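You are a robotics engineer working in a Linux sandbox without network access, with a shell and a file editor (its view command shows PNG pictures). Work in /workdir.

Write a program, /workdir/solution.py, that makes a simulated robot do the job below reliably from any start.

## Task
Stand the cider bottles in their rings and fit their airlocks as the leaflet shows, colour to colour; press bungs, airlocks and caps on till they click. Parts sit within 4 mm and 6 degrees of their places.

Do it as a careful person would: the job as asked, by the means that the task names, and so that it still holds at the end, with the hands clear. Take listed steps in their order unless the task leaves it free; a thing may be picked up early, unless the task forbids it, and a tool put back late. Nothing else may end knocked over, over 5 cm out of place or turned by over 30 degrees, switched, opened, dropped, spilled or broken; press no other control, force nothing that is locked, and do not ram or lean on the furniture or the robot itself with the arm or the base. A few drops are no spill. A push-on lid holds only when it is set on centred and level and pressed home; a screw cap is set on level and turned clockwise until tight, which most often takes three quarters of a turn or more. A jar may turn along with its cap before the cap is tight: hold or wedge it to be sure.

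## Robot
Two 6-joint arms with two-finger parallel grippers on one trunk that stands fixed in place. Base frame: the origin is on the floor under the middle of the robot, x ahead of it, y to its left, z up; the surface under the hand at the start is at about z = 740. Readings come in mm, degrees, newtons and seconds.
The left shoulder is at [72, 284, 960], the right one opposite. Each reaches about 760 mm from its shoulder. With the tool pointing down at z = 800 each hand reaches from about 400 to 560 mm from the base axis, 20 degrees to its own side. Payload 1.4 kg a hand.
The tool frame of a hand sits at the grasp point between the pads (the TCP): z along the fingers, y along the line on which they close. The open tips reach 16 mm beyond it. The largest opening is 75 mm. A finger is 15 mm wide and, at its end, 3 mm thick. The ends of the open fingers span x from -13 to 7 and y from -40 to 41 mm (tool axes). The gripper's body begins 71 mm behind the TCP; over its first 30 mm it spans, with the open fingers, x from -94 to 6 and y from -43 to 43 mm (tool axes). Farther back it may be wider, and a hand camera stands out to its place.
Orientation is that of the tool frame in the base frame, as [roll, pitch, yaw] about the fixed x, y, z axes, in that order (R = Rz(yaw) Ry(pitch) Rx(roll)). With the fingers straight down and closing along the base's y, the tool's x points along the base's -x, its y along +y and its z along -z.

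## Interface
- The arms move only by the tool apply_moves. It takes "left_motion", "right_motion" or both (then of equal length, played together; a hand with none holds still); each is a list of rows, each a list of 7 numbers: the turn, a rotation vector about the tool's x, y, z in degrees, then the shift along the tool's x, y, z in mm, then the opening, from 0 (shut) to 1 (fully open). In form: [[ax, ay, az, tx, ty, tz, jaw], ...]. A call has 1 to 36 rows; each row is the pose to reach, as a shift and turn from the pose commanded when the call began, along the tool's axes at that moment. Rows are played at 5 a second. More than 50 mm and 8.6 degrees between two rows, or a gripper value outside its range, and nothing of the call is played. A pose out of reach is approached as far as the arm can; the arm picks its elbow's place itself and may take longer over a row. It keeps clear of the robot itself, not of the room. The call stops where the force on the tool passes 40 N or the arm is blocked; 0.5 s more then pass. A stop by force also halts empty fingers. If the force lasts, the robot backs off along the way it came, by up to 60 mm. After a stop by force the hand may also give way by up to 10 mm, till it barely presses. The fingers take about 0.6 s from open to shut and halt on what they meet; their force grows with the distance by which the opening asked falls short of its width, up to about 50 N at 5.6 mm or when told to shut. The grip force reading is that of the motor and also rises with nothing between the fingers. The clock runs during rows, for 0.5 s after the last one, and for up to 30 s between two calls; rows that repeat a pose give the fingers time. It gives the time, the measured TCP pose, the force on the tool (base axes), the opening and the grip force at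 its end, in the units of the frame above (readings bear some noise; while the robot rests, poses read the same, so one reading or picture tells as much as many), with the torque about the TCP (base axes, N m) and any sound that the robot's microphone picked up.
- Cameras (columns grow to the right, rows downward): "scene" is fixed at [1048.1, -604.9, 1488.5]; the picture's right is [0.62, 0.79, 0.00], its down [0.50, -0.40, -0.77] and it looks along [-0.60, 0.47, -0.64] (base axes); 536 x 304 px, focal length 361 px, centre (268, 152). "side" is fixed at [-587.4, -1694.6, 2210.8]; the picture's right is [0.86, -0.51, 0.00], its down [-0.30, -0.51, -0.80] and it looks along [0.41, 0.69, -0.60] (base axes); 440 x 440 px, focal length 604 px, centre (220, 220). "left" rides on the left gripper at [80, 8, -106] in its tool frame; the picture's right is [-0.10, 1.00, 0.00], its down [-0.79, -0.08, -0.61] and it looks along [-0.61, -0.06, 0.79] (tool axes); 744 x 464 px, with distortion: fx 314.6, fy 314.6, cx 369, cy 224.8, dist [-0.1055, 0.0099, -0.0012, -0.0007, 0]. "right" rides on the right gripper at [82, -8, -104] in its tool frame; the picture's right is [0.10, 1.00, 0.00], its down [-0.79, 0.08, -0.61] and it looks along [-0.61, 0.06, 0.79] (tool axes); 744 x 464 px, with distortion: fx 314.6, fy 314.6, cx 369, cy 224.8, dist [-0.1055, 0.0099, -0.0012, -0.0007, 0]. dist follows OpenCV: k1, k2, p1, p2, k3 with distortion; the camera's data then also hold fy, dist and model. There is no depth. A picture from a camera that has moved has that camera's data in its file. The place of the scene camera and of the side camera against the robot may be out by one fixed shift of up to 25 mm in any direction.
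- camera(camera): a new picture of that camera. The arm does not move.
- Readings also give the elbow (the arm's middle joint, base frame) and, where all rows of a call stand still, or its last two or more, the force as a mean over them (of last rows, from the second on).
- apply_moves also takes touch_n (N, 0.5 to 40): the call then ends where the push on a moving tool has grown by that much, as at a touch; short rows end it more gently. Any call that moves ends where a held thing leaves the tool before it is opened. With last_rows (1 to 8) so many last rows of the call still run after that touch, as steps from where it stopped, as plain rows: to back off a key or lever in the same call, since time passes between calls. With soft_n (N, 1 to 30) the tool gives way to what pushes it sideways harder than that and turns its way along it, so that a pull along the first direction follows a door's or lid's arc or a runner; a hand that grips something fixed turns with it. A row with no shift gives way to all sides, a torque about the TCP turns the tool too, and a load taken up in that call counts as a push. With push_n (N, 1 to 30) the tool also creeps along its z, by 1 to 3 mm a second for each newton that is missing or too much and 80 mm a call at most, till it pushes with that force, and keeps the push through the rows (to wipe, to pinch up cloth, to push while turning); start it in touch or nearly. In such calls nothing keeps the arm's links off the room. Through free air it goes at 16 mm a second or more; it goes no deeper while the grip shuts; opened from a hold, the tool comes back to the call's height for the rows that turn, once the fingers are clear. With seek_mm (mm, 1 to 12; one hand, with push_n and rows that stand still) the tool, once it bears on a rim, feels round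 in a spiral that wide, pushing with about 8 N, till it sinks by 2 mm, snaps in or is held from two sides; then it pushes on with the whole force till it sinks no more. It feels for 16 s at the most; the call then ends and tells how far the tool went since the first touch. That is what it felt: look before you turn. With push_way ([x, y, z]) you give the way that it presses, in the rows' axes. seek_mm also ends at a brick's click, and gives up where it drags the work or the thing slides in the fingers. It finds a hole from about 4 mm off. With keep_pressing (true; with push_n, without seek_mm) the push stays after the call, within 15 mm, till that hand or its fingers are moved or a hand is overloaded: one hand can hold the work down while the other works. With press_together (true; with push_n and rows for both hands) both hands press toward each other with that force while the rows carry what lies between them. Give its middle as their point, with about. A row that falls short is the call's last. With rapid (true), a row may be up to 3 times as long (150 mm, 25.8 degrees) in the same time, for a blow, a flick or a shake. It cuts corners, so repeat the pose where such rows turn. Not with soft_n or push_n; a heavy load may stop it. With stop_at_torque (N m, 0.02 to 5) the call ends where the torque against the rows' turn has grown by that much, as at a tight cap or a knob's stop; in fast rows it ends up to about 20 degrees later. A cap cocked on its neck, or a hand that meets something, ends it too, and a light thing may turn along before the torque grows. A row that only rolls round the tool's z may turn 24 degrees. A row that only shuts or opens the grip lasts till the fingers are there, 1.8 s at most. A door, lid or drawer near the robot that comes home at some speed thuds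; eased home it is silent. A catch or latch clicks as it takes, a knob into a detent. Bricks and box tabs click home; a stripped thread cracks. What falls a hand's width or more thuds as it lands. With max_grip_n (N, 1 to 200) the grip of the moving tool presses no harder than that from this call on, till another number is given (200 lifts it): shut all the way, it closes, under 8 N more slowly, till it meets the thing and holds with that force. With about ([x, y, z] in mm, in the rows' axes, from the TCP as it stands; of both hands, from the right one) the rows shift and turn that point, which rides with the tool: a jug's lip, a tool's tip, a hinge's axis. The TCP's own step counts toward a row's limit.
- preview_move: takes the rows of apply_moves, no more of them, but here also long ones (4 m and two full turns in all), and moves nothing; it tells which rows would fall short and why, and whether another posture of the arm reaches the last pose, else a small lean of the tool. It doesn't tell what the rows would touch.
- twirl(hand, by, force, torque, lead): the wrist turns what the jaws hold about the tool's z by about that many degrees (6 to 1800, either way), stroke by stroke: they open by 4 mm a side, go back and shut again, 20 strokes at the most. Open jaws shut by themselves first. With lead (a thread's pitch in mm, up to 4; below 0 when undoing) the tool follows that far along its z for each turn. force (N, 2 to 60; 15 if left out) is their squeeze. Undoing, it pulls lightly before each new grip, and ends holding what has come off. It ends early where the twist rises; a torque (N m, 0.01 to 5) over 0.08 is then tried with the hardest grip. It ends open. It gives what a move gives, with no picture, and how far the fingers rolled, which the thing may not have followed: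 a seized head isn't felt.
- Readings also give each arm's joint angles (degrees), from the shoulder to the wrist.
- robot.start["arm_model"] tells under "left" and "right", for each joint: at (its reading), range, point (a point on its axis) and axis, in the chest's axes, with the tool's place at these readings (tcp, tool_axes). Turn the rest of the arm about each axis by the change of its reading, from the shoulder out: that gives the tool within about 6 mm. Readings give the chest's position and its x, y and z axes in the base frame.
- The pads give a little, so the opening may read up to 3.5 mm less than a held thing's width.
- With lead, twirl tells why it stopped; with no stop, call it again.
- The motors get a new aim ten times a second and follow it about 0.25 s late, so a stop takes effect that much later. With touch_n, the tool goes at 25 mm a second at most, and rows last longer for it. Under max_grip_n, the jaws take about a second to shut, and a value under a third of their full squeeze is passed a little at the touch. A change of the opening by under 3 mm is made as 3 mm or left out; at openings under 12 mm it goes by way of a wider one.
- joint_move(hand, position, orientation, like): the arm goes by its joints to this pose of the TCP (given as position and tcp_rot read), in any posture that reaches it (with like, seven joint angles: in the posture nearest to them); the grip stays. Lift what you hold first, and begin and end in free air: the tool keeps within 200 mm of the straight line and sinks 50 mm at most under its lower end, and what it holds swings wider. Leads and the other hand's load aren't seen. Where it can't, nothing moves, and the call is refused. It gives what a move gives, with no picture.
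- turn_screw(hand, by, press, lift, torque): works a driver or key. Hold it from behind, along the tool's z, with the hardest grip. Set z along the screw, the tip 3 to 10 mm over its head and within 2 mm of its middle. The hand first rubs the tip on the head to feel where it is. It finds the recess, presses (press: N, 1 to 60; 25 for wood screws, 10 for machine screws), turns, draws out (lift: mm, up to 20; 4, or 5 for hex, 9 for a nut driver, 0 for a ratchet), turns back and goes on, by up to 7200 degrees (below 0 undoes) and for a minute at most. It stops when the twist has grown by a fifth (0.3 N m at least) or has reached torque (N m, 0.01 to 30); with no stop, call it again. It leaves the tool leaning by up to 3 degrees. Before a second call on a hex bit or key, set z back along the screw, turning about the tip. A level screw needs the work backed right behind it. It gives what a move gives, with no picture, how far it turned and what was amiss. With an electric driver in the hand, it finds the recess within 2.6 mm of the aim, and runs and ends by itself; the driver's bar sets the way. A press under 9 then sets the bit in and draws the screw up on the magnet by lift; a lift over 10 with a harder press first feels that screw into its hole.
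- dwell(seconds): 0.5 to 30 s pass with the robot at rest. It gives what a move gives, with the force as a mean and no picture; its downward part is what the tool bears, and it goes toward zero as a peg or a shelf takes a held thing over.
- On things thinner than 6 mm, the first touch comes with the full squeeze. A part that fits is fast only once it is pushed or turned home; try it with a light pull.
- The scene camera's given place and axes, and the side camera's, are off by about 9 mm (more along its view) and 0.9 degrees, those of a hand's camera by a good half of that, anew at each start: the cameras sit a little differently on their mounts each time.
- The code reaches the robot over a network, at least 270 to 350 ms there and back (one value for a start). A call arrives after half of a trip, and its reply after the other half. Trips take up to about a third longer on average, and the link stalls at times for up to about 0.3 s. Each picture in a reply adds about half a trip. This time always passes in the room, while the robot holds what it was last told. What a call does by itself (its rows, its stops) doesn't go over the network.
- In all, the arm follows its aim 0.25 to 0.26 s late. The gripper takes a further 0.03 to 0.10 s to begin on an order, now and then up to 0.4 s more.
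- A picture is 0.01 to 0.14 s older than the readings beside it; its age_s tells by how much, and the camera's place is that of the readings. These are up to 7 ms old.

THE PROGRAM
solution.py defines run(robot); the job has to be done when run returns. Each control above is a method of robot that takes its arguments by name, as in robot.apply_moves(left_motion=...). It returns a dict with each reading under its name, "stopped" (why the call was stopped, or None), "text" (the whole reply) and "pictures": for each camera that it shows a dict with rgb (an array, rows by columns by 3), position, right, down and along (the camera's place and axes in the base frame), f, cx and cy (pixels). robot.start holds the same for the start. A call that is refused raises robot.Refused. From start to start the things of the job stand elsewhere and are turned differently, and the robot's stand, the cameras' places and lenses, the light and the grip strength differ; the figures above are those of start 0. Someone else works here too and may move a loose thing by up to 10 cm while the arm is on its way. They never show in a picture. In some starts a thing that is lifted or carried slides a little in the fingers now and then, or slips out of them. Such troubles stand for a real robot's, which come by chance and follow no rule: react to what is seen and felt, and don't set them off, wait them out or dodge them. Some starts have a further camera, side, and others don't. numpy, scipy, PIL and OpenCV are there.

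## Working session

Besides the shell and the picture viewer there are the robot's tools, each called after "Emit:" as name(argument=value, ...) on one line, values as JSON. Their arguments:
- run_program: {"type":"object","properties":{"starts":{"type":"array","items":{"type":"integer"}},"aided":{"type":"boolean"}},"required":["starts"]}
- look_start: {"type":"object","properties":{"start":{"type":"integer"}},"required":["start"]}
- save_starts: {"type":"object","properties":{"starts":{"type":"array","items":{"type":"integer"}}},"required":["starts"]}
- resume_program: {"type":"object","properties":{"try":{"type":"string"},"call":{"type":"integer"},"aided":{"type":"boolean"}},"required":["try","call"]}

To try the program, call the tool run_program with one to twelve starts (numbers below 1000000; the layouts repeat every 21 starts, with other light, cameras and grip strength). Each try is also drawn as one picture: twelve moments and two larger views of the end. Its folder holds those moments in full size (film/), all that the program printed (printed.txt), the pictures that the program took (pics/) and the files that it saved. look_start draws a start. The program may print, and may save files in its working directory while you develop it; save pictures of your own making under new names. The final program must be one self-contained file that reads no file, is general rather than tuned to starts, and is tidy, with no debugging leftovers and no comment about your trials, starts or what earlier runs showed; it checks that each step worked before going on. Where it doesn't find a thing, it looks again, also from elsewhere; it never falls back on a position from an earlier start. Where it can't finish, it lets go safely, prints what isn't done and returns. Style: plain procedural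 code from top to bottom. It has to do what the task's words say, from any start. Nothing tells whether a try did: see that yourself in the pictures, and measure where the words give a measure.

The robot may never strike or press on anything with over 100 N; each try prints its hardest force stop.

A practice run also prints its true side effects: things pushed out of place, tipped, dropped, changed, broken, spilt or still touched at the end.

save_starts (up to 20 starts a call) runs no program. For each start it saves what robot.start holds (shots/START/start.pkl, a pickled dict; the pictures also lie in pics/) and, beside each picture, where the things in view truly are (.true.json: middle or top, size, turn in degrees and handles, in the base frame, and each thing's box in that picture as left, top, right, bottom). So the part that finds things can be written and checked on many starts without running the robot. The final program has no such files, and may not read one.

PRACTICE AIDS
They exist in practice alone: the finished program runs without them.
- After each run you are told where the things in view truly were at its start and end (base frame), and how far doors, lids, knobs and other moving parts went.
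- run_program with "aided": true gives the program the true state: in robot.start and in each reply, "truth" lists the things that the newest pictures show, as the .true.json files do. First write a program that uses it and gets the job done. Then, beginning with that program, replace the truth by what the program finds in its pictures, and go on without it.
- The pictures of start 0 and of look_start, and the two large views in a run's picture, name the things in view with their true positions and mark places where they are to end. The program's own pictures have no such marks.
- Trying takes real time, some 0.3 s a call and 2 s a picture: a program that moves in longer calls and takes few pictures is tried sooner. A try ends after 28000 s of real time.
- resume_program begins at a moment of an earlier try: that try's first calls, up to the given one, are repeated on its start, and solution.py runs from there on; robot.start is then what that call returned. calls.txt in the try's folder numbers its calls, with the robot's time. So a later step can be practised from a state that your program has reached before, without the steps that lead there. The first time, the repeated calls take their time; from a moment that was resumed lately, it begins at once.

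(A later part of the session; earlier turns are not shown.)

```bash
cd /workdir; cat src/1_model.py
```

```text
"""Stand the cider bottles in their rings and fit bungs, airlocks, floats and caps to them.

The hand cameras match outlines of known shapes; one Kalman filter keeps the poses of all things
together with the errors of both arms and cameras.  Units: mm, degrees, newtons; base frame.
"""
import cv2
import numpy as np

X, Y, Z = np.eye(3)
TABLE = 740.0
TRAY = TABLE + 20
COLOURS = ("red", "green", "blue")
HUES = (None, *COLOURS, "yellow", "white")
STEPS = ("bottle", "bung", "airlock", "float", "cap")


class Record:
    """A plain bundle of named values."""

    def __init__(self, **values):
        vars(self).update(values)


class Setback(Exception):
    """A step did not work; the message says how."""


world = Record()


# ---------------------------------------------------------------- geometry

def turn(vector):
    """Rotation matrix of a rotation vector."""
    return cv2.Rodrigues(np.radians(np.asarray(vector, float)))[0]


def angles(R):
    """Rotation vector of a rotation matrix."""
    return np.degrees(cv2.Rodrigues(np.ascontiguousarray(R))[0].ravel())


def norm(v):
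    return np.sqrt((v * v).sum(-1))


def unit(v):
    return v / (norm(v)[..., None] + 1e-12)


def heading(v):
    return np.degrees(np.arctan2(v[..., 1], v[..., 0]))


def level(angle):
    """Horizontal unit vector(s) with this heading."""
    a = np.radians(angle)
    return np.stack([np.cos(a), np.sin(a), 0 * a], -1)


def wrap(angle):
    return (angle + 180) % 360 - 180


def between(a, b):
    return np.degrees(np.arccos(np.clip(unit(a) @ unit(b), -1, 1)))


def aligning(a, b):
    """The least rotation that takes direction a to direction b."""
    return turn(unit(np.cross(a, b)) * between(a, b))


def compose(a, b):
    """Pose b, given in the frame of pose a, in a's parent frame; a pose is (position, rotation)."""
    return a[0] + a[1] @ b[0], a[1] @ b[1]


def invert(a):
    return -a[1].T @ a[0], a[1].T


def aimed(azimuth, tilt, bank=0.0):
    """Tool rotation(s): the fingers lean from straight down towards the azimuth; the jaws' line rises by the bank."""
    t, b = np.radians(tilt)[..., None], np.radians(bank)[..., None]
    ahead, left = level(azimuth), level(azimuth + 90)
    along = ahead * np.sin(t) + (left * np.sin(b) - Z * np.cos(b)) * np.cos(t)
    across = left * np.cos(b) + Z * np.sin(b) + 0 * t
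    return np.stack([np.cross(across, along), across, along], -1)


def is_standing(pose):
    return abs(pose[1][2, 2]) > 0.75


def leaning(yaw, lean):
    """Rotation of a thing that leans back so far that its foot swings towards this heading."""
    return turn(Z * yaw) @ turn(Y * -lean)


# ---------------------------------------------------------------- arm

LINKS = np.array([[20, 0, 0], [0, 0, 264], [-60, 0, 245], [0, 0, 74], [0, 0, 0], [44, 0, 166.3]])
AXES = np.array([Z, Y, Y, Y, X, Z])
# The elbow is kept so far from straight that it can't snap through to the other side.
LIMITS = np.array([[-140, -85, 26, -85, -85, -115], [140, 115, 170, 85, 85, 115]])
MASSES = ((1.4, 1, 0.5), (1.0, 2, 0.5), (0.45, 2, 1), (0.4, 3, 1), (0.9, 5, 0.4))  # kg, link, share of it
COMPLIANCE = np.array([0.15, 0.15, 0.16, 3.8, 3.8, 3.8])  # degrees per N m

# An arm's errors: joint offsets, passing joint play, sag per N m, shift and turn of its foot and of
# its camera, and the bias of edges in its pictures (px).
OFFSET, PLAY, SAG, FOOT, MOUNT = (slice(k, k + 6) for k in range(0, 30, 6))
BIAS, ERRORS = 30, 31
ERROR_MEAN = np.r_[0, 0.6, -1.3, 1.1, 0, 0, np.zeros(6), 0, 0.04, 0.06, 0.15, 0.4, 0,
                   0.5, 0.5, -5, -0.15, -0.85, 0, np.zeros(7)]
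ERROR_SIGMA = np.r_[0.6, 0.7, 1.0, 2.8, 1.5, 2.5, 0.16, 0.1, 0.1, 0.15, 0.2, 0.2, 0, 0.04, 0.07, 0.25, 0.4, 0.1,
                    3, 3, 3.5, 0.3, 0.45, 0, 5.5, 5.5, 5.5, 0.4, 0.4, 0.4, 0.25]
HOME = np.array([0, 20, 80, 80, 0, 0.0])  # the posture round which the read position is about right


def chain(arm, q):
    """Joint origins (then the TCP), joint axes and the tool's rotation at joint angles q."""
    points, axes, R = [arm.base], [], np.eye(3)
    for angle, axis, link in zip(q, AXES, LINKS):
        axes.append(R @ axis)
        R = R @ turn(axis * angle)
        points.append(points[-1] + R @ link)
    return np.array(points), np.array(axes), R


def forward(arm, q):
    points, _, R = chain(arm, q)
    return points[-1], R


def inverse(arm, p, R):
    """Joint angles for tool pose(s); out of reach, the elbow's angle falls below its limit."""
    wrist = p - R @ LINKS[5] - arm.base
    yaw = heading(wrist)
    ahead, left = (np.einsum("...i,...ij->...j", level(yaw + a), R) for a in (0, 90))
    bend = np.arcsin(np.clip(-left[..., 2], -1, 1))
    pitch = np.arctan2(ahead[..., 2], R[..., 2, 2]) % (2 * np.pi)
    roll = np.arctan2(left[..., 0], left[..., 1])
    out = norm(wrist[..., :2]) - LINKS[0, 0] - LINKS[3, 2] * np.sin(pitch)
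    up = wrist[..., 2] - LINKS[3, 2] * np.cos(pitch)
    upper, fore = norm(LINKS[1]), norm(LINKS[2])
    fold = np.arccos(np.clip((out ** 2 + up ** 2 - upper ** 2 - fore ** 2) / (2 * upper * fore), -1, 1))
    shoulder = np.arctan2(out, up) - np.arctan2(fore * np.sin(fold), upper + fore * np.cos(fold))
    elbow = fold - np.arctan2(LINKS[2, 0], LINKS[2, 2])
    return np.degrees(np.stack([np.radians(yaw), shoulder, elbow, pitch - shoulder - elbow, bend, roll], -1))


def jacobian(arm, q, point):
    """Shift of a point on the tool (mm) and its turn (degrees) for each degree of each joint."""
    points, axes, _ = chain(arm, q)
    return np.hstack([np.radians(np.cross(axes, point - points[:6])), axes]).T


def weight_torques(arm, q):
    points, axes, _ = chain(arm, q)
    torques = np.zeros(6)
    for mass, link, share in MASSES:
        centre = points[link] + share * (points[link + 1] - points[link])
        lever = centre - points[:link + 1]
        torques[:link + 1] += mass * 0.00981 * (lever[:, 0] * axes[:link + 1, 1] - lever[:, 1] * axes[:link + 1, 0])
    return torques


def joint_error(arm, q):
    """How far the joints truly stand from their readings q."""
    return arm.errors[OFFSET] + arm.errors[PLAY] + arm.errors[SAG] * weight_torques(arm, q)


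def true_pose(arm, q):
    return compose(foot_error(arm), forward(arm, q + joint_error(arm, q)))


def foot_error(arm):
    R = turn(arm.errors[FOOT][3:])
    return arm.base + arm.errors[FOOT][:3] - R @ arm.base, R


# ---------------------------------------------------------------- shapes

def lathe(*profile):
    """Corner points of a convex piece with these (height, radius) rings."""
    return np.concatenate([r * level(np.arange(0, 360, 10.0)) + h * Z for h, r in profile])


def block(xs, ys, zs):
    return np.array([[x, y, z] for x in xs for y in ys for z in zs], float)


# Convex pieces from the foot up, each with whether it bears the thing's colour.
PIECES = {
    "ring": [(lathe((0, 37.5), (20, 37.5)), True)],
    "bottle": [(lathe((0, 31), (25, 33)), False), (lathe((25, 33.1), (85, 33.1)), True),
               (lathe((85, 33.1), (100, 33), (122, 16)), False), (lathe((122, 16), (145, 17)), False)],
    "bung": [(lathe((0, 10.4), (3.3, 11.7), (12, 11.9)), True), (lathe((12, 17), (25.2, 17), (26, 16.2)), True)],
    "airlock": [(lathe((0, 2.8), (4, 4.3), (16, 4.4)), True), (lathe((16.2, 8.4), (30, 8.4)), True),
                (lathe((30.2, 12), (34.4, 17.1), (47, 17), (82, 16.9)), True)],
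    "float": [(lathe((0, 11.2), (42, 11.1), (44, 9.7)), True)],
    "cap": [(lathe((0, 19.9), (12.5, 20), (14, 18.7)), True)],
    "rack": [(block((-90, 90), (-30, 30), (0, 29.9)), False), (block((-90, 90), (-30, 30), (30,)), True)],
}
# Cylinders (radius, from, to) that enclose each round thing.
CYLINDERS = {
    "ring": [(38, 0, 22)], "bottle": [(33, 0, 108), (25, 108, 118), (17, 118, 145)],
    "bung": [(11.5, 0, 12), (17, 12, 26)], "airlock": [(4.5, 0, 16), (8.5, 16, 30), (17, 30, 82)],
    "float": [(11, 0, 44)], "cap": [(20, 0, 14)],
}
LENGTH = {kind: pieces[-1][2] for kind, pieces in CYLINDERS.items()}
RADIUS = {kind: max(piece[0] for piece in pieces) for kind, pieces in CYLINDERS.items()}
FALLEN = dict.fromkeys(STEPS, (90,)) | {"bung": (63, 90)}                    # leans of things on their side
SEAT = {"bottle": 0, "bung": 133, "airlock": 143, "float": 177, "cap": 216}  # height of each foot in a stack


def lowest(kind, R):
    """The height of a turned thing's lowest point over its foot."""
    return min((points @ R[2]).min() for points, _ in PIECES[kind])


def resting(kind, spot, yaw, lean):
    """The pose in which a thing, leaning so, touches the ground with its middle over the spot."""
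    R = leaning(yaw, lean)
    return spot - R[:, 2] * [1, 1, 0] * LENGTH.get(kind, 0) / 2 - Z * lowest(kind, R), R


# One finger in the tool frame, y from its pad: the outline near its tip, and its whole body.
FINGER_EDGE = np.array([[-25.9, 0, -10], [-6.15, 0, 14.8], [5.8, -0.2, 14], [5.8, 2.5, 14],
                        [5.8, 7.25, -12.7], [5.8, 16.55, -35]])
FINGER_BODY = np.vstack([FINGER_EDGE, block((6, -58), (0, 24), (-52, -70))])
PALM = block((6, -96), (-46, 46), (-68, -100))


def finger(points, width, side):
    return (points + Y * width / 2) * [1, side, 1]
```

```bash
cd /workdir; sed -n 1,260p src/4_plan.py
```

```text
# ---------------------------------------------------------------- collisions

def finger_balls():
    balls = []
    for z in (14.5, 7, 0, -12, -24, -37, -52):
        r = np.interp(z, [-55, -35, -12.7, 14.5], [11.3, 8.3, 3.6, 1.5])
        back = np.interp(z, [-52, -45, -10, 14.5], [-60, -55, -26, -6.5])
        balls += [[x, r, z, r] for x in np.linspace(6 - r, back + r, 3)]
    return np.array(balls)


# The hand as balls (x, y, z, radius) in the tool frame: one finger, then palm, wrist and camera.
FINGER_BALLS = finger_balls()
HAND_BALLS = np.array([[x, y, -86, 17] for x in (-9, -33, -57, -81) for y in (-28, 0, 28)]
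                      + [[-86, y, -68, 11] for y in (-32, 0, 32)] + [[-44, y, -118, 30] for y in (-15, 15)]
                      + [[-44, 0, -166, 36], [15, 0, -112, 18], [50, 0, -112, 18]]
                      + [[x, y, z, r] for x, z, r in ((88, -116, 15), (76, -102, 12)) for y in (-8, 8)])
STACK_SPARE = 4
TABLE_SLAB = Record(pose=(np.array([0, 0, TABLE - 500]), np.eye(3)), half=np.array([3e3, 3e3, 500]), spare=0)
# The robot's own platform, trunk and shoulders, with the room that it keeps from them.
BODY = [Record(pose=(np.array(centre), np.eye(3)), half=np.array(half), spare=spare) for centre, half, spare in (
    ((0, 0, 828), (142, 412, 5), 40), ((0, 0, 1200), (40, 400), 50),
    ((60, 300, 950), (60, 120), 14), ((60, -300, 950), (60, 120), 14))]


def solids_of(thing, spare, pose=None, stack=None):
    """Boxes (three half sizes) and cylinders (two) that stand for a thing, with the room to spare round them."""
    pose = pose or thing.pose
    if thing.kind == "rack":
        return [Record(pose=compose(pose, (15 * Z, np.eye(3))), half=np.array([90, 30, 15]), spare=spare)]
    solids = []
    for k, kind in enumerate(stack or thing.stack):
        for radius, low, high in CYLINDERS[kind]:
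            centre = Z * ((SEAT[kind] if k else 0) + (low + high) / 2)
            solids.append(Record(pose=compose(pose, (centre, np.eye(3))), half=np.array([radius, (high - low) / 2]),
                                 spare=spare))
    return solids


def tray_pose():
    rings = [the("ring", colour).pose[0] for colour in COLOURS]
    span = max((a - b for a in rings for b in rings), key=norm)
    return np.r_[np.mean(rings, axis=0)[:2], TABLE], turn(Z * heading(span))


def scene(*without):
    """Everything else that an arm could hit; to get at a part that is hemmed in, it may nudge light things."""
    solids, nudge = [TABLE_SLAB], max((thing.nudge for thing in without), default=0)
    if all(the("ring", colour).pose for colour in COLOURS):
        solids += [Record(pose=tray_pose(), half=np.array(half), spare=0) for half in ([150, 47, 20], [176, 10, 6])]
    if world.leaflet:
        solids.append(Record(pose=world.leaflet[0], half=world.leaflet[1], spare=0))
    for thing in world.things:
        if thing.pose and not thing.holder and thing not in without:
            solids += solids_of(thing, {"bottle": STACK_SPARE, "ring": 0}.get(thing.kind, -nudge))
    return solids


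def gaps(points, radii, solids, enough=70):
    """Distance of each ball from the nearest solid."""
    flat, radii = points.reshape(-1, 3), np.broadcast_to(radii, points.shape[:-1]).ravel()
    nearest = np.full(len(flat), float(enough))
    for solid in solids:
        (centre, R), size = solid.pose, norm(solid.half) + solid.spare
        near = np.flatnonzero(flat[:, 2] - radii < centre[2] + size + nearest)
        near = near[norm(flat[near] - centre) - radii[near] < size + nearest[near]]
        local = np.abs((flat[near] - centre) @ R)
        beyond = (np.c_[norm(local[:, :2]), local[:, 2]] if len(solid.half) == 2 else local) - solid.half
        distance = norm(np.maximum(beyond, 0)) + np.minimum(beyond.max(1), 0) - radii[near] - solid.spare
        nearest[near] = np.minimum(nearest[near], distance)
    return nearest.reshape(points.shape[:-1])


def balls_of(kind, pose):
    """Balls that fill a round thing."""
    balls = []
    for radius, low, high in CYLINDERS[kind]:
        r = min(radius, (high - low) / 2, 12)
        hoop = (radius - r) * level(np.arange(0, 360, 45.0 if radius > r else 360.0))
        balls += [np.r_[pose[0] + pose[1] @ (point + Z * h), r]
                  for h in np.linspace(low + r, high - r, int((high - low) / 30) + 2) for point in hoop]
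    return np.array(balls)


def joints_for(arm, p, R):
    """About the joint readings at which the tool truly has these poses."""
    shift, back = invert(foot_error(arm))
    return inverse(arm, shift + p @ back.T, back @ R) - joint_error(arm, HOME)


def freedom(q):
    """Degrees to the nearest joint limit."""
    return np.minimum(q - LIMITS[0], LIMITS[1] - q).min(-1)


def clearance(arm, p, R, width, solids, load=None):
    """Least distance of arm, hand and load from the solids at each tool pose; very low out of reach."""
    q = joints_for(arm, p, R)
    room, fine = np.full(len(p), -99.0), freedom(q) > -1.5
    if fine.any():
        p, R, q, width = p[fine], R[fine], q[fine], np.broadcast_to(width, fine.shape)[fine]
        balls = np.vstack([FINGER_BALLS, FINGER_BALLS * [1, -1, 1, 1], HAND_BALLS] + ([] if load is None else [load]))
        sides = np.sign(balls[:, 1]) * (np.arange(len(balls)) < 2 * len(FINGER_BALLS))
        centres = balls[:, :3] + (width[:, None] * sides / 2)[..., None] * Y
        ahead = level(q[:, 0])
        pitch = q[:, 1:4].sum(1)[:, None]
        upper, last, out = (np.sin(a) * ahead + np.cos(a) * Z for a in np.radians([q[:, 1:2], pitch, pitch - 90]))
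        elbow = arm.base + LINKS[0, 0] * ahead + LINKS[1, 2] * upper
        wrist = p - R @ LINKS[5] - LINKS[3, 2] * last
        motor = wrist + 70 * last + 60 * out
        links = [motor, elbow - 100 * upper, wrist + 37 * last, *np.linspace(elbow, wrist, 7)]
        hand = p[:, None] + centres @ R.transpose(0, 2, 1)
        least = gaps(np.hstack([hand, np.stack(links, 1)]), np.r_[balls[:, 3], 46, [40] * 9], solids).min(1)
        close = norm(hand[..., :2].mean(1) * [1, 0.45]) < 380
        least[close] -= 99 * (gaps(hand[close], balls[:, 3], BODY, 1).min(1) < 0)
        room[fine] = least
    return room


# ---------------------------------------------------------------- paths

# A hand's place: heading, distance and height from its shoulder's axis, azimuth against that heading, tilt and bank.
PLACE_SCALE = np.array([7, 1, 1, 3, 4, 3.0])


def place_of(arm, pose):
    p, R = pose
    yaw, azimuth, bank = heading(p - arm.base), heading(R[:, 1]) - 90, np.degrees(np.arcsin(R[2, 1]))
    tilt = np.degrees(np.arctan2(R[:, 2] @ level(azimuth), -R[:, 0] @ level(azimuth)))
    return np.array([yaw, norm((p - arm.base)[:2]), p[2], wrap(azimuth - yaw), tilt, bank])


def poses_at(arm, places):
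    yaw, distance, height, swing, tilt, bank = np.moveaxis(places, -1, 0)
    p = arm.base * [1, 1, 0] + level(yaw) * distance[..., None] + Z * height[..., None]
    return p, aimed(yaw + swing, tilt, bank)


def own_side(arm, yaw, distance, height, swing, tilt):
    """A place whose angles count outward from the robot's middle."""
    return np.array([arm.side * yaw, distance, height, arm.side * swing, tilt, 0.0])


def parking(arm):
    return own_side(arm, 35, 250, 1100, 0, 28)


def detours(place, upright):
    """A place itself, then places above and behind it, some with the hand turned straight ahead."""
    shifts = np.c_[block((0, -12, 12), (0, -50, -110, -180, -250), (0, 50, 110, 170, 230, 290)), np.zeros((90, 3))]
    turns = [(0, place[4])] if upright else [(0, 22), (0, 45), (place[3] * 0.7, 40)]
    return np.vstack([place + shifts] + [(place + shifts) * [1, 1, 1, 0, 0, 0] + [0, 0, 0, *t, 0] for t in turns])


def find_path(arm, start, goal, width, solids, load=None, upright=False, margins=(40, 22, 10)):
    """Places along a short way from start to goal that keeps well clear of everything; None if there is none."""
    solids = solids + [Record(pose=TABLE_SLAB.pose, half=TABLE_SLAB.half, spare=15)]
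    ends = np.array([start, goal])
    end_room = clearance(arm, *poses_at(arm, ends), width, solids, load)
    if end_room[1] < -25:
        return None

    def room_along(a, b):
        """The least room on the way, apart from what has to be put up with near the ends."""
        steps = a + np.linspace(0, 1, int(norm((b - a) * PLACE_SCALE) / 14) + 3)[1:, None] * (b - a)
        away = norm((steps[:, None] - ends) * PLACE_SCALE)
        excused = np.where(away < 30, end_room, np.maximum(end_room, 0) + 0.2 * away).min(1) - 1.5
        room = clearance(arm, *poses_at(arm, steps), width, solids, load)
        return np.min(room, where=room < excused, initial=70)

    if room_along(start, goal) > 40:
        return ends
    vias = [detours(end, upright) for end in ends]
    rooms = [np.r_[70, clearance(arm, *poses_at(arm, via[1:]), width, solids, load)] for via in vias]
    known = [np.arange(len(via)) == 0 for via in vias]
    first, last = (norm((via - via[0]) * PLACE_SCALE) + 50 * ~at_end for via, at_end in zip(vias, known))
    lengths = first[:, None] + last + norm((vias[0][:, None] - vias[1]) * PLACE_SCALE)
    order = np.transpose(np.unravel_index(np.argsort(lengths, axis=None), lengths.shape))
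    for margin in margins:
        tries = skip = 0
        for pair in order[(rooms[0][order[:, 0]] > margin) & (rooms[1][order[:, 1]] > margin)]:
            for via, room, done, k in zip(vias, rooms, known, pair):
                if not done[k] and min(rooms[0][pair[0]], rooms[1][pair[1]]) > margin:
                    room[k], done[k] = room_along(via[0], via[k]), True
            if min(rooms[0][pair[0]], rooms[1][pair[1]]) > margin and (skip := skip - 1) < 0:
                if room_along(vias[0][pair[0]], vias[1][pair[1]]) > margin:
                    return [start] + [via[k] for via, k in zip(vias, pair) if k] + [goal]
                tries += 1
                skip = tries ** 2 // 100
    return None


# ---------------------------------------------------------------- grasps

# Where each kind is held: height on its axis, how far beyond the TCP that point lies, and the squeeze (N).
HOLD = {"bottle": (131.5, 4, 40), "bung": (20.5, 10, 14), "airlock": (42, 4, 22), "float": (33, 9, 14),
        "cap": (11, 10, 12)}
GIRTH = {"bottle": 34, "bung": 34, "airlock": 34, "float": 22, "cap": 40}
BELLY = (62, 66)                                                              # height and girth on a bottle that lies
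MOUTH = {"bottle": 21, "bung": 145, "airlock": 159, "float": 225, "cap": 225}  # where a foot enters, over the tray
RELEASE = dict(SEAT, float=206)                                               # where that foot is let go
PRESS = {"bung": (26, 19), "airlock": (60, 54), "cap": (14, 22)}                # height pressed at, and the opening
PRESS_GAP = {"bung": 18, "airlock": 42, "cap": 18}                            # where the hand looks first, above that
LEAN = {"bottle": 0.3, "bung": 1.5, "airlock": 3, "float": 1, "cap": 1.5}     # how far a part may lean when set on
HOVER, STANDOFF = 14, 65                                                      # over a mouth, and back from a grasp
HOOK = 13                                                                     # a cap's lean as it is hooked on
EASY = 8                                                                      # the highest cost of an easy grasp
BOTTLE_WEIGHT, DRAGGING_PUSH = 4.3, 3.5
TIPPING_PULL, TIPPING_GRIP = 28, 5                                            # to tip over a cap that stands on edge
# Height and girth at which to take a part that is upside down, and the tilt that the hand needs to tip it over.
UPSIDE_DOWN = {"bung": (15, 34, 36), "airlock": (42, 34, 28), "float": (11, 22, 28), "cap": (3, 40, 40)}


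def way_back(R, kind=None):
    """The direction in which a hand draws back from a grasp; from a bottle, so that the label stays in view."""
    return unit(0.55 * R[..., 0] + 0.15 * Z - R[..., 2] if kind == "bottle" else Z - R[..., 2])


def upright_tilt(axis):
    """The tool's tilt at which this direction of the tool frame points up."""
    return np.degrees(np.arctan2(-axis[..., 0], -axis[..., 2]))


def ground_frame(pose):
    """A level frame at a thing's foot, turned with it if it lies."""
    return pose[0], np.eye(3) if is_standing(pose) else turn(Z * heading(-pose[1][:, 2]))


def grasp_choices(kind, pose, towards, awkward):
    """Columns of: azimuth, tilt, bank, skew of the jaws, height on the thing's axis, girth there, mm short of it."""
    height, girth, tilts = HOLD[kind][0], GIRTH[kind], np.r_[-32:36:4, 36:57:2.0]
    if is_standing(pose):
        if pose[1][2, 2] < 0:
            height, girth, _ = UPSIDE_DOWN[kind]
        azimuths, holds = towards + np.arange(-110, 111, 10.0), [(height, girth)]
        shorts = girth * np.array([0, 0.17, 0.26][:2 + awkward])
        banks, skews = [0], [0]
    else:
        azimuths = heading(-pose[1][:, 2]) + np.array([0, 180])
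        holds = [BELLY if kind == "bottle" else (height, girth)]
        banks, skews, shorts = [0], [0], [0]
        if awkward and kind == "airlock":
            holds += [(56, girth), (72, girth), (21, 17), (15, 17)]
        if awkward:
            banks, skews = [0, -10, 10, -20, 20, -28, 28], [0, -15, 15, -30, 30, -42, 42]
    grid = np.meshgrid(azimuths, tilts, banks, skews, np.arange(len(holds)), shorts)
    azimuth, tilt, bank, skew, hold, short = (a.ravel() for a in grid)
    return np.vstack([azimuth + skew, tilt, bank, skew, np.array(holds).T[:, hold], short])


def grasps(arm, thing, pose, solids, awkward=False):
    """The ways to take a thing that are in reach and clear, the best first."""
    kind, towards = thing.kind, heading(pose[0] - arm.base)
    azimuth, tilt, bank, skew, height, girth, short = choices = grasp_choices(kind, pose, towards, awkward)
    R = aimed(azimuth, tilt, bank)
    depth = np.minimum(HOLD[kind][1] + np.abs(bank) / 3.5, 11)
    point = pose[0] + pose[1][:, 2] * height[:, None]
    p = point - R[..., 2] * depth[:, None] - level(azimuth) * short[:, None]
```

```bash
cd /workdir; sed -n 260,500p src/4_plan.py
```

```text
    p = point - R[..., 2] * depth[:, None] - level(azimuth) * short[:, None]
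    q = joints_for(arm, p, R)
    keep = (freedom(q) > 2 - awkward) & ((short == 0) | (norm((p - arm.base)[:, :2]) > 560))
    own, above = solids_of(thing, 0, pose), [solid for solid in solids if solid is not TABLE_SLAB]
    if skew.any():
        foot = CYLINDERS[kind][0][0]
        for at, radius in ((foot, foot), (LENGTH[kind] - RADIUS[kind], RADIUS[kind])):
            squared = point + level(heading(pose[1][:, 2]) + skew) * (at - height)[:, None]
            keep &= gaps(squared, radius, above) > gaps(pose[0] + pose[1][:, 2] * at, radius, above, 0) - 5
        keep &= (np.abs(skew) <= 15) | (height == 56) | (girth < GIRTH[kind])
    p, R, point, q = p[keep], R[keep], point[keep], q[keep]
    azimuth, tilt, bank, skew, height, girth, short = choices[:, keep]
    found, low = [], p
    for extra in (20, 9):
        width = np.minimum(girth / np.cos(np.radians(skew)) + 15 * np.abs(np.tan(np.radians(skew))) + extra, 75)
        shut = np.where(skew == 0, girth + 8, width)
        over_table = clearance(arm, low, R, width, [TABLE_SLAB])
        lift = np.clip(1.5 - over_table, 0, 3.5 * (awkward and not is_standing(pose)))
        p = low + Z * lift[:, None]
        fine = (over_table + lift > 1) & (clearance(arm, p, R, shut, own) > 0.5)
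        if awkward and kind == "airlock":
            fine &= (girth == GIRTH[kind]) | (clearance(arm, p, R, girth, own[-1:]) > 0)
        room = np.where(fine, 70.0, -99.0)
        for back in (0, 15, 35, STANDOFF):
            ok = room > 1
            way = p[ok] + back * way_back(R[ok], kind)
            room[ok] = np.minimum(room[ok], clearance(arm, way, R[ok], width[ok], above) - back / 15)
        cost = np.abs(wrap(azimuth - towards)) / 60 + np.abs(tilt - (34 if kind == "bottle" else 15)) / 20
        cost += 12 / np.clip(room, 1, 14) + (extra < 20) + 6 / freedom(q) + np.maximum(37 - q[:, 2], 0) / 7
        cost += short / 2 + lift + (bank / 12) ** 2 + (skew / 18) ** 2 + 2 * (girth < GIRTH[kind]) + (height == 15)
        if pose[1][2, 2] < -0.75:  # the arm by the tray has the most room to tip it over
            cost += 9 * (np.abs(tilt - 12) < UPSIDE_DOWN[kind][2]) + 3 * (arm is not nearest_arm(tray_pose()[0]))
        cost += np.random.default_rng(thing.failures).uniform(-1, 1, len(cost)) * min(thing.failures, 3) / 2
        for k in np.flatnonzero(room > 1):
            square = compose(invert((p[k], R[k])), (point[k], turn(Z * skew[k])))
            found.append(Record(arm=arm, width=width[k], girth=girth[k], cost=cost[k],
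                                tool=compose(invert(ground_frame(pose)), (p[k], R[k])),
                                held=compose(square, (pose[0] - point[k], pose[1]))))
    return sorted(found, key=lambda grasp: grasp.cost)


def holding(held, foot, R):
    """Tool pose(s) that put a held thing's foot here."""
    return foot - R @ held[0], R


def fitting(arm, kind, held, base, solids, spare=6):
    """The best (cost, tool rotation) with which to fit a held thing to the stack at base; None if there is none."""
    tilt = upright_tilt(held[1][:, 2])
    if not spare - 28 < tilt < 92 - 2 * spare:
        return None
    swing, best_tilt = np.arange(-60, 61, 10.0), 66 if tilt > 58 else 34 if kind == "bottle" else min(tilt, 30)
    azimuth = heading(base - arm.base) + swing
    low, R = holding(held, base + Z * RELEASE[kind], aimed(azimuth, tilt))
    high = low + Z * (MOUTH[kind] + HOVER + 4 - RELEASE[kind])
    room = np.minimum(clearance(arm, low, R, GIRTH[kind] + 20, solids),
                      clearance(arm, high - 30 * level(azimuth), R, GIRTH[kind], solids, balls_of(kind, held)))
    if kind == "cap":
        hooked = holding(held, base + Z * MOUTH[kind], aimed(azimuth, tilt + HOOK))
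        room = np.minimum(room, clearance(arm, *hooked, GIRTH[kind] + 20, solids))
    slack = freedom(joints_for(arm, high, R))
    cost = np.abs(swing) / 40 + 20 / np.clip(room, 1, 25) + 10 / np.maximum(slack, 1) + abs(tilt - best_tilt) / 13
    cost[(room < spare / 2) | (slack < spare)] = np.inf
    return (cost.min(), R[cost.argmin()]) if np.isfinite(cost.min()) else None


def direct_grasps(thing, pose, base, here, there):
    """The grasps with which one hand can take a thing and fit it, or stand it up, among the solids here and there."""
    found = []
    for arm in world.arms:
        fits = {}
        for grasp in grasps(arm, thing, pose, here) if norm((base - arm.base)[:2]) < 640 else []:
            key = round(upright_tilt(grasp.held[1][:, 2]))
            if grasp.cost > EASY:
                break
            if is_fallen_bottle(thing, pose):
                fits[key] = (10, None) if 0 < key < 71 else None
            elif key not in fits:
                fits[key] = fitting(arm, thing.kind, grasp.held, base, there)
            if fits[key]:
                grasp.cost += fits[key][0]
                found.append(grasp)
    return sorted(found, key=lambda grasp: grasp.cost)


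def first_reachable(thing, options, solids):
    """The first of these grasps to which there is a way from afar."""
    shut = []
    for grasp in options:
        p, R = compose(ground_frame(thing.pose), grasp.tool)
        if len(shut) < 10 and not any(arm is grasp.arm and norm(angles(R @ other.T)) < 14 for arm, other in shut):
            goal = place_of(grasp.arm, (p + STANDOFF * way_back(R, thing.kind), R))
            if find_path(grasp.arm, parking(grasp.arm), goal, grasp.width, solids) is not None:
                return grasp
            shut.append((grasp.arm, R))
    return None


def any_grasps(thing, solids):
    """The grasps of either hand, with awkward ones if need be; the best first."""
    found = []
    for awkward in (False, True):
        found += [grasp for arm in world.arms for grasp in grasps(arm, thing, thing.pose, solids, awkward)]
        if any(grasp.cost < EASY for grasp in found):
            break
    return sorted(found, key=lambda grasp: grasp.cost)


def any_grasp(thing, solids):
    return first_reachable(thing, any_grasps(thing, solids), solids)


def towing(thing, solids):
    """The arm, tool pose and pull with which shut fingers can drag a low part from beyond reach; None if they can't."""
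    arm, middle, radius = nearest_arm(thing.pose[0]), middle_of(thing), RADIUS[thing.kind]
    outward = heading(middle - arm.base)
    if middle[2] > TABLE + 20 or norm((middle - arm.base)[:2]) < 620:
        return None
    R = np.array([aimed(outward + swing, tilt) @ turn(Z * roll)
                  for swing in (0, -10, 10) for tilt in range(40, 69, 2) for roll in range(-90, 91, 15)])
    pulls = [-length * level(outward + swing) for length in (50, 70, 90) for swing in (0, 25, -25, 50, -50)]
    pulls = [pull for pull in pulls if gaps(np.linspace(middle, middle + pull, 8), radius, solids[1:]).min() > 10]
    pulls = [pull for pull in pulls if any(grasp.cost < EASY + 3 * thing.failures for grasp in grasps(
        arm, thing, moved(thing.pose, np.r_[pull, 0 * X]), solids, thing.failures > 1))]
    for beyond in (radius + 6, radius + 3, 8):
        for pull in pulls:
            p = middle + Z * (middle[2] - TABLE) - unit(pull) * beyond - R[..., 2] * 14
            slack = freedom(joints_for(arm, p + 10 * Z, R))
            room = np.min([clearance(arm, p + share * pull, R, 0, solids) for share in (0, 0.5, 1)], axis=0)
            best = np.minimum(room, slack).argmax()
            if min(room[best], slack[best]) > 2.5:
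                return arm, (p[best], R[best]), pull
    return None


def pressing(kind, base, solids, handy):
    """The arm, tool pose and opening with which best to press a part home."""
    height, width = PRESS[kind]
    swing, tilt = (a.ravel() for a in np.meshgrid(np.arange(-40, 41, 10.0), np.arange(4, 45, 2.0)))
    options = []
    for arm in world.arms:
        R = aimed(heading(base - arm.base) + swing, tilt)
        p = base + Z * (SEAT[kind] + height) - R @ ([0, 0, 4] if kind == "airlock" else [4, 0, 14.6])
        slack = freedom(joints_for(arm, p + Z * PRESS_GAP[kind], R))
        room = clearance(arm, p, R, width, solids)
        cost = np.abs(swing) / 20 + tilt / 10 + (arm is not handy)
        cost += 20 / np.clip(room, 1, 25) + 8 / np.maximum(slack, 1)
        options += [(cost[k], arm, (p[k], R[k])) for k in np.flatnonzero((room > 4) & (slack > 4))]
    if not options:
        raise Setback("no room to press it")
    return min(options, key=lambda option: option[0])[1:] + (width,)


def nearest_arm(point):
    return min(world.arms, key=lambda arm: norm(point - arm.base))


def vantages(point, azimuth, distances):
    """Arms and tool poses with a clear, close view of a point, looking about along this azimuth; the best first."""
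    swing, tilt, back = (a.ravel() for a in np.meshgrid(np.arange(-110, 111, 10.0), (10, 25, 40), distances))
    solids, options = scene(), []
    for arm in world.arms:
        looking = heading(point - arm.base) + swing
        R = aimed(looking, tilt)
        p = point - R[..., 2] * back[:, None]
        sight = gaps(np.linspace(p + R @ arm.mount[0], point, 12)[:9], 0, solids[1:]).min(0)
        cost = np.abs(wrap(looking - azimuth)) / 25 + np.abs(swing) / 80 + np.abs(tilt - 25) / 20 + back / 100
        cost += 3 * (sight < 8) + arm.parked
        fine = (clearance(arm, p, R, 75, solids) > 22) & (freedom(joints_for(arm, p, R)) > 6)
        options += [(cost[k], arm, (p[k], R[k])) for k in np.flatnonzero(fine)]
    return [option[1:] for option in sorted(options, key=lambda option: option[0])]


def table_grid():
    """Points on the part of the table over which the things are spread."""
    centre, R = tray_pose()
    spread = (np.array([middle_of(thing) for thing in world.things if thing.pose]) - centre) @ R
    xs, ys = (np.linspace(low, high, int((high - low) / 24) + 2) for low, high in zip(spread.min(0)[:2], spread.max(0)))
    return centre + block(xs, ys, (0,)) @ R.T


def ways_to_rest(thing):
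    """The ways to set a held thing down: its lean once it rests, and the tool's tilt, which may fall short of that."""
    kind, upright, ways = thing.kind, upright_tilt(thing.pose[1][:, 2]), []
    fallen = [sign * lean for lean in FALLEN[kind] for sign in (1, -1)] + [180] * (kind in UPSIDE_DOWN)
    steepest = 66 if kind == "bottle" else 50
    for lean in fallen + [0] * (kind != "airlock"):
        tilt = wrap(upright + lean)
        slack = {"bottle": 10, "cap": 8 if lean % 180 else 26}.get(kind, 26 if lean % 180 else 4)
        near = np.clip(tilt, -26, steepest)
        near = tilt + np.clip(near - tilt, -slack, slack) if abs(near - tilt) > 3 else tilt
        if -34 < near < steepest + 7:
            effort = {0: 0, 180: 20}.get(lean, {"airlock": 0, "bottle": 20, "cap": 10}.get(kind, 4))
            effort += 4 * (kind == "bung" and abs(lean) == 90)
            ways.append((lean, near, abs(near - tilt) / 8 + effort))
    return ways


def resting_place(arm, thing, base, later, keep_clear=None):
    """Where to put a held thing so that it is easy to fit: its poses on release and at rest, the tool's rotation."""
    kind, here, width, load = thing.kind, scene(), min(arm.width + 20, 75), balls_of(thing.kind, thing.pose)
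    room = gaps(world.table + 20 * Z, 0, [solid for solid in here + later if solid is not TABLE_SLAB], 120)
    spots, room = world.table[room > 50], room[room > 50]
    shared = np.max([norm((spots - other.base)[:, :2]) for other in world.arms], axis=0) < 500
    k, swing = (a.ravel() for a in np.meshgrid(np.arange(len(spots)), np.arange(-100, 101, 20.0)))
    azimuth, outward = heading(spots[k] - arm.base) + swing, (spots[k] - nearest_arm(base).base) * [1, 1, 0]
    tries = []
    for lean, tilt, effort in ways_to_rest(thing):
        held_lean = tilt - upright_tilt(thing.pose[1][:, 2])
        forth, _, up = resting(kind, 0 * X, 0, held_lean)[0]
        R = aimed(azimuth, tilt)
        p = holding(thing.pose, spots[k] + forth * level(azimuth) + up * Z, R)[0]
        cost = effort + np.abs(swing) / 80 + 150 / room[k] + shared[k] + np.abs(norm(outward) - 350) / 60
        cost += 8 / np.clip(freedom(joints_for(arm, p, R)), 0.1, 20)
        pulls = 0 * p
        if lean % 180 and kind == "cap":  # it is not left on edge, but tipped over
            lean, pulls = 0, np.sign(lean) * level(azimuth) * TIPPING_PULL
        elif lean % 180:
            cost += 3 * np.maximum(0.3 + np.sign(lean) * (level(azimuth) * unit(outward)).sum(1), 0)
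        cost += np.random.default_rng(thing.failures).uniform(0, 1, len(cost)) * min(thing.failures, 3) / 3
        if keep_clear:
            cost += 9 * (norm((spots[k] - middle_of(keep_clear))[:, :2]) < 230)
        order = np.argsort(cost)[:600]
        over_table = clearance(arm, p[order], R[order], width, [TABLE_SLAB])
        rise = np.clip(0.2 - over_table.max(), 0, 8)  # where the fingertips would reach the table first
        fine = over_table + rise > 0
        for lift in [25 * Z, 60 * Z] + [20 * Z + pulls[order]] * int(pulls.any()):
            fine &= clearance(arm, p[order] + Z * rise + lift, R[order], width, here, load) > 18
        tries += [(cost[j] + 4 * rise, resting(kind, spots[k[j]] + Z * rise, azimuth[j], held_lean),
                   resting(kind, spots[k[j]] + pulls[j], azimuth[j], lean), R[j]) for j in order[fine][:60:4]]
    if not tries:
        raise Setback("no free place to put it down")
    rated = []
    for cost, released, pose, R in sorted(tries, key=lambda t: t[0]):
        onward = direct_grasps(thing, pose, base, here + later, later)
        rated.append((cost / 2 + (onward[0].cost if onward else 50), released, pose, R))
        if sum(rating[0] < 50 for rating in rated) >= 4:
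            break
    return min(rated, key=lambda rating: rating[0])[1:]
```

```bash
cd /workdir; cat src/5_move.py
```

```text
# ---------------------------------------------------------------- moving

def ask(control, **arguments):
    """Call one of the robot's controls and count the clicks heard."""
    reply = control(**arguments)
    world.clicks += "snap" in str(reply.get("heard"))
    return reply


def tool_pose(arm):
    return true_pose(arm, read_joints(arm))


def readings_for(arm, pose):
    q = inverse(arm, *compose(invert(foot_error(arm)), pose))
    return q - joint_error(arm, q)


def bearing(arm, q, point):
    """How far the soft joints must be commanded beyond q to push down with 1 N at this point."""
    return -COMPLIANCE * np.degrees(jacobian(arm, q, point)[2]) / 1000


def command_for(arm, pose):
    q = readings_for(arm, pose)
    return q + arm.trim - arm.burden * bearing(arm, q, pose[0])


def within_limits(q, spare=3):
    """Joint angles that come near q, the shoulder and wrist making up for an elbow that can't straighten."""
    excess = max(LIMITS[0, 2] + spare - q[2], 0)
    return np.clip(q + excess * np.array([0, -0.49, 1, -0.51, 0, 0]), LIMITS[0] + 0.3, LIMITS[1] - 0.3)


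def steady_command(arm, pose):
    """A command with some more bend in the elbow of an arm held out level: nearly straight, it starts to swing."""
    q = command_for(arm, pose)
    return within_limits(q, np.interp(q[1], [60, 70], [3, 6.5]))


def take_up_rest(arm):
    """Count the next rows from where the arm has come to rest."""
    arm.trim = np.zeros(6)
    arm.command = command_for(arm, tool_pose(arm))


def halted(arm, reason):
    if arm.load and "left the tool" in reason:
        lose_load(arm)
        reason = "it slipped from the fingers"
    take_up_rest(arm)
    raise Setback(reason)


def play(arm, commands, **options):
    """Send joint commands as rows; a call that is stopped or falls short is a setback."""
    rows, last = [], arm.command
    for q in map(within_limits, commands):
        p, R = compose(invert(forward(arm, last)), forward(arm, q))
        count = int(max(norm(p) / 44, norm(angles(R)) / 7.6, np.abs(q - last).max() / 10)) + 1
        rows += [last + (q - last) * (k + 1) / count for k in range(count)]
        last = q
    for k in range(0, len(rows), 36):
        origin = invert(forward(arm, arm.command))
        steps = [compose(origin, forward(arm, q)) for q in rows[k:k + 36]]
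        motion = [[*angles(R).tolist(), *p.tolist(), arm.jaw] for p, R in steps]
        reply = ask(world.robot.apply_moves, **{arm.name + "_motion": motion}, **options)
        take_readings(reply)
        arm.command, arm.parked = rows[k:k + 36][-1], False
        if reply["stopped"] or "out of reach" in reply["text"]:
            halted(arm, reply["stopped"] or "out of reach")


def eased(count):
    return (1 - np.cos(np.pi * np.arange(1, count + 1) / count)) / 2


def glide(arm, pose, step=10):
    """Go straight to a true pose, so many mm a row; a stretched arm gets longer to come to rest."""
    start = tool_pose(arm)
    twist = np.r_[pose[0] - start[0], angles(pose[1] @ start[1].T)]
    count = int(max(norm(twist[:3]) / step, norm(twist[3:]) / 4)) + 2
    commands = [steady_command(arm, moved(start, twist * share)) for share in eased(count)]
    play(arm, commands + commands[-1:] * (2 if commands[-1][2] < 36 else 0))


def settle(arm, pose, tolerance, tries=3):
    """Work off what the soft joints fall short of a true pose; its height counts half."""
    for _ in range(tries):
        if norm((tool_pose(arm)[0] - pose[0]) * [1, 1, 0.5]) < tolerance:
            break
        arm.trim = arm.trim + 0.7 * (within_limits(readings_for(arm, pose)) - read_joints(arm))
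        arm.trim /= max(np.abs(arm.trim).max() / 4, 1)
        play(arm, [command_for(arm, pose)])


def room_at(arm, pose, width, *ignored):
    return clearance(arm, pose[0][None], pose[1][None], width, scene(*ignored))[0]


def way_to(arm, pose):
    load = arm.load and balls_of(arm.load.kind, arm.load.pose)
    return find_path(arm, place_of(arm, tool_pose(arm)), place_of(arm, pose), arm.width, scene(), load, arm.burden > 0)


def travel(arm, pose):
    """Go to a true pose round all that is in the way, the other arm having made room."""
    for other in world.arms:
        if other is not arm and not other.parked and not other.load:
            park(other)
    path = way_to(arm, pose)
    if path is None and not arm.load and not arm.parked:
        park(arm)
        path = way_to(arm, pose)
    if path is None:
        raise Setback("no free way")
    follow(arm, path)


def follow(arm, path):
    arm.trim = np.zeros(6)
    for a, b in zip(path, path[1:]):
        p, R = poses_at(arm, np.linspace(a, b, 10))
        rows = max(norm(np.diff(p, axis=0)).sum() / 24, sum(norm(angles(A.T @ B)) for A, B in zip(R, R[1:])) / 4.5)
        places = a + eased(int(rows * (1.4 if arm.burden else 1)) + 3)[:, None] * (b - a)
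        play(arm, [steady_command(arm, pose) for pose in zip(*poses_at(arm, places))])
        if norm(tool_pose(arm)[0] - p[-1]) > 20:
            halted(arm, "the arm is off its course")
        drift, goal = arm.reading[0] - forward(arm, arm.command)[0], arm.command
        if norm(drift) > 5 and not arm.burden:  # the pose from which the robot counts its rows has shifted
            arm.command = inverse(arm, *moved(forward(arm, goal), np.r_[drift, 0 * X]))
            play(arm, [goal])


def park(arm):
    """Take an arm up and out of the way."""
    start, goal = place_of(arm, tool_pose(arm)), parking(arm)
    path = find_path(arm, start, goal, arm.width, scene(), margins=(40, 22, 10, 0, -15))
    follow(arm, [start, start + [0, -20, 60, 0, 0, 0], goal] if path is None else path)
    arm.parked = True


def set_jaws(arm, width, **options):
    arm.jaw = float(np.clip(width / 75, 0, 1))
    play(arm, [arm.command] * 3, **options)


# ---------------------------------------------------------------- looking

# Places from which a hand surveys the table: heading, distance, height, swing and tilt.
SURVEY = [(45, 260, 1040, 0, 11), (0, 260, 1040, 0, 11), (-45, 280, 1040, 0, 12), (-40, 420, 1060, 0, 27),
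          (-10, 420, 1060, 0, 27), (22, 400, 1060, 0, 25), (0, 380, 1040, -50, 30), (-20, 380, 1040, 50, 30)]
MORE_SURVEY = [(85, 280, 1040, 0, 12), (55, 420, 1060, 0, 27), (70, 380, 1040, 50, 30), (25, 530, 1010, 0, 37),
               (0, 530, 1010, 0, 37), (-25, 530, 1010, 0, 37), (-20, 220, 1040, 0, 10)]


def snapshot(arm):
    return make_view(arm, ask(world.robot.camera, camera=arm.name)["pictures"][arm.name])


def stations(places, arms):
    return [(arm, poses_at(arm, own_side(arm, *place))) for arm in arms for place in places]


def views_from(posts):
    """Pictures from those of these arms and tool poses that can be reached."""
    views = []
    for arm, pose in posts:
        if room_at(arm, pose, 75) > 15 and way_to(arm, pose) is not None:
            arm.jaw = 1.0
            travel(arm, pose)
            views.append(snapshot(arm))
    return views


def survey():
    """Map the table with both hand cameras."""
    views = []
    for arm in sorted(world.arms, key=lambda arm: arm.side * arm.reading[0][1]):
        views.append(snapshot(arm))
        park(arm)
    views += views_from(stations(SURVEY, world.arms))
    map_table(views)
    for arm in world.arms[::-1]:
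        if not all(thing.pose for thing in world.things):
            more = views_from(stations(MORE_SURVEY, [arm]))
            for view in more:
                study(view)
            views = more + views
            locate_missing(views, SURE)
    locate_missing(views, LIKELY)
    if not all(the("ring", colour).pose for colour in COLOURS):
        raise Setback("the three rings are not found")
    world.table = table_grid()


def search(thing):
    """Look for a thing: first from close to where it was last seen, then from all round."""
    thing.lost, posts, views = False, stations(SURVEY + MORE_SURVEY, world.arms), []
    if thing.last_seen is not None:
        spot = np.r_[thing.last_seen[:2], TABLE + LENGTH[thing.kind]]
        posts.sort(key=lambda post: norm(post[1][0] + 250 * post[1][1][:, 2] - spot))
        outward = heading(spot - nearest_arm(spot).base)
        posts[:0] = [post for swing in (0, 70, -70) for post in vantages(spot, outward + swing, (130, 200))[:1]]
    for post in posts:
        for view in views_from([post]):
            study(view)
            views.insert(0, view)
            if len(views) in (2, 3, 5, 8, 12, 18) and locate(thing, views, least=SURE):
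                return
    for thing.propped, least in ((False, SURE), (True, SURE), (False, LIKELY), (True, PLAIN)):
        if locate(thing, views, least=least):
            return
    thing.propped, thing.failures = False, thing.failures + 2
    raise Setback("not found")


def forget(thing):
    if thing.pose:
        thing.last_seen = tool_pose(thing.holder)[0] if thing.holder else middle_of(thing)
    thing.pose = thing.holder = thing.seat = None
    thing.lost, thing.laid_ready = True, False


def look(arm, *wanted):
    """Take a picture and follow all things in it, also those that have moved; try harder for the wanted ones."""
    view = snapshot(arm)
    study(view)
    for thing in world.things:
        loose = not (thing.holder or thing.seat or thing.kind == "ring")
        if thing.pose and thing.holder in (None, arm) and not thing.seen:
            memory = remember()
            if thing in wanted:
                loosen(thing, [6, 1.5, 6, 5, 15, 5] if thing.holder else
                       [6, 6, 0, 0, 0, 0] if is_standing(thing.pose) else [6, 6, 2, 4, 4, 15])
                thing.seen = track(view, thing)
            if not thing.seen:
                restore(memory)
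                if loose and outline(view, thing, thing.pose).share > 0.6:
                    thing.seen = locate(thing, [view], middle_of(thing), LIKELY if thing in wanted else PLAIN)
                if not thing.seen:
                    restore(memory)
                place_camera(view)
                mark_hidden(view)
        if loose and thing in wanted and thing.seen and thing.seen.score < 0.75:
            thing.seen = find_better(view, thing) or thing.seen
    if arm.load and not (arm.load.seen and arm.load.seen.score > 0.72):
        arm.load.seen = find_slid(view, arm.load) or arm.load.seen
    return view


def look_at(point, azimuth, *wanted):
    """Look at a point from close by, about along this azimuth."""
    for arm, pose in vantages(point, azimuth, (70, 130))[:12]:
        if way_to(arm, pose) is not None:
            arm.jaw = 1.0
            travel(arm, pose)
            return look(arm, *wanted)
    raise Setback("no place to look from")


def inspect(thing):
    """Tell a thing's ends apart: look along a float, or across a fallen bottle, till a picture leaves no doubt."""
    thing.ends_known, axis = True, turn(Z * 90 * (thing.kind == "bottle")) @ thing.pose[1][:, 2]
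    middle = on_axis(thing, 55 if thing.kind == "bottle" else LENGTH["float"] / 2)
    outward = middle - nearest_arm(middle).base
    azimuth = heading(outward if is_standing(thing.pose) else axis * np.sign(axis @ outward))
    for swing in (0, 25, -25, 180):
        view = look_at(middle, azimuth + swing, thing)
        thing.ends_known, reverse = True, swung(thing.pose, middle, 180 * thing.pose[1][:, 1])
        if not thing.seen and not refit(view, thing, [reverse], [4, 4, 0.8, 1, 1, 5 * (not is_standing(reverse))], 0.6):
            return forget(thing)
        if ends_agree(view, thing, thing.pose) > 0:
            return
```

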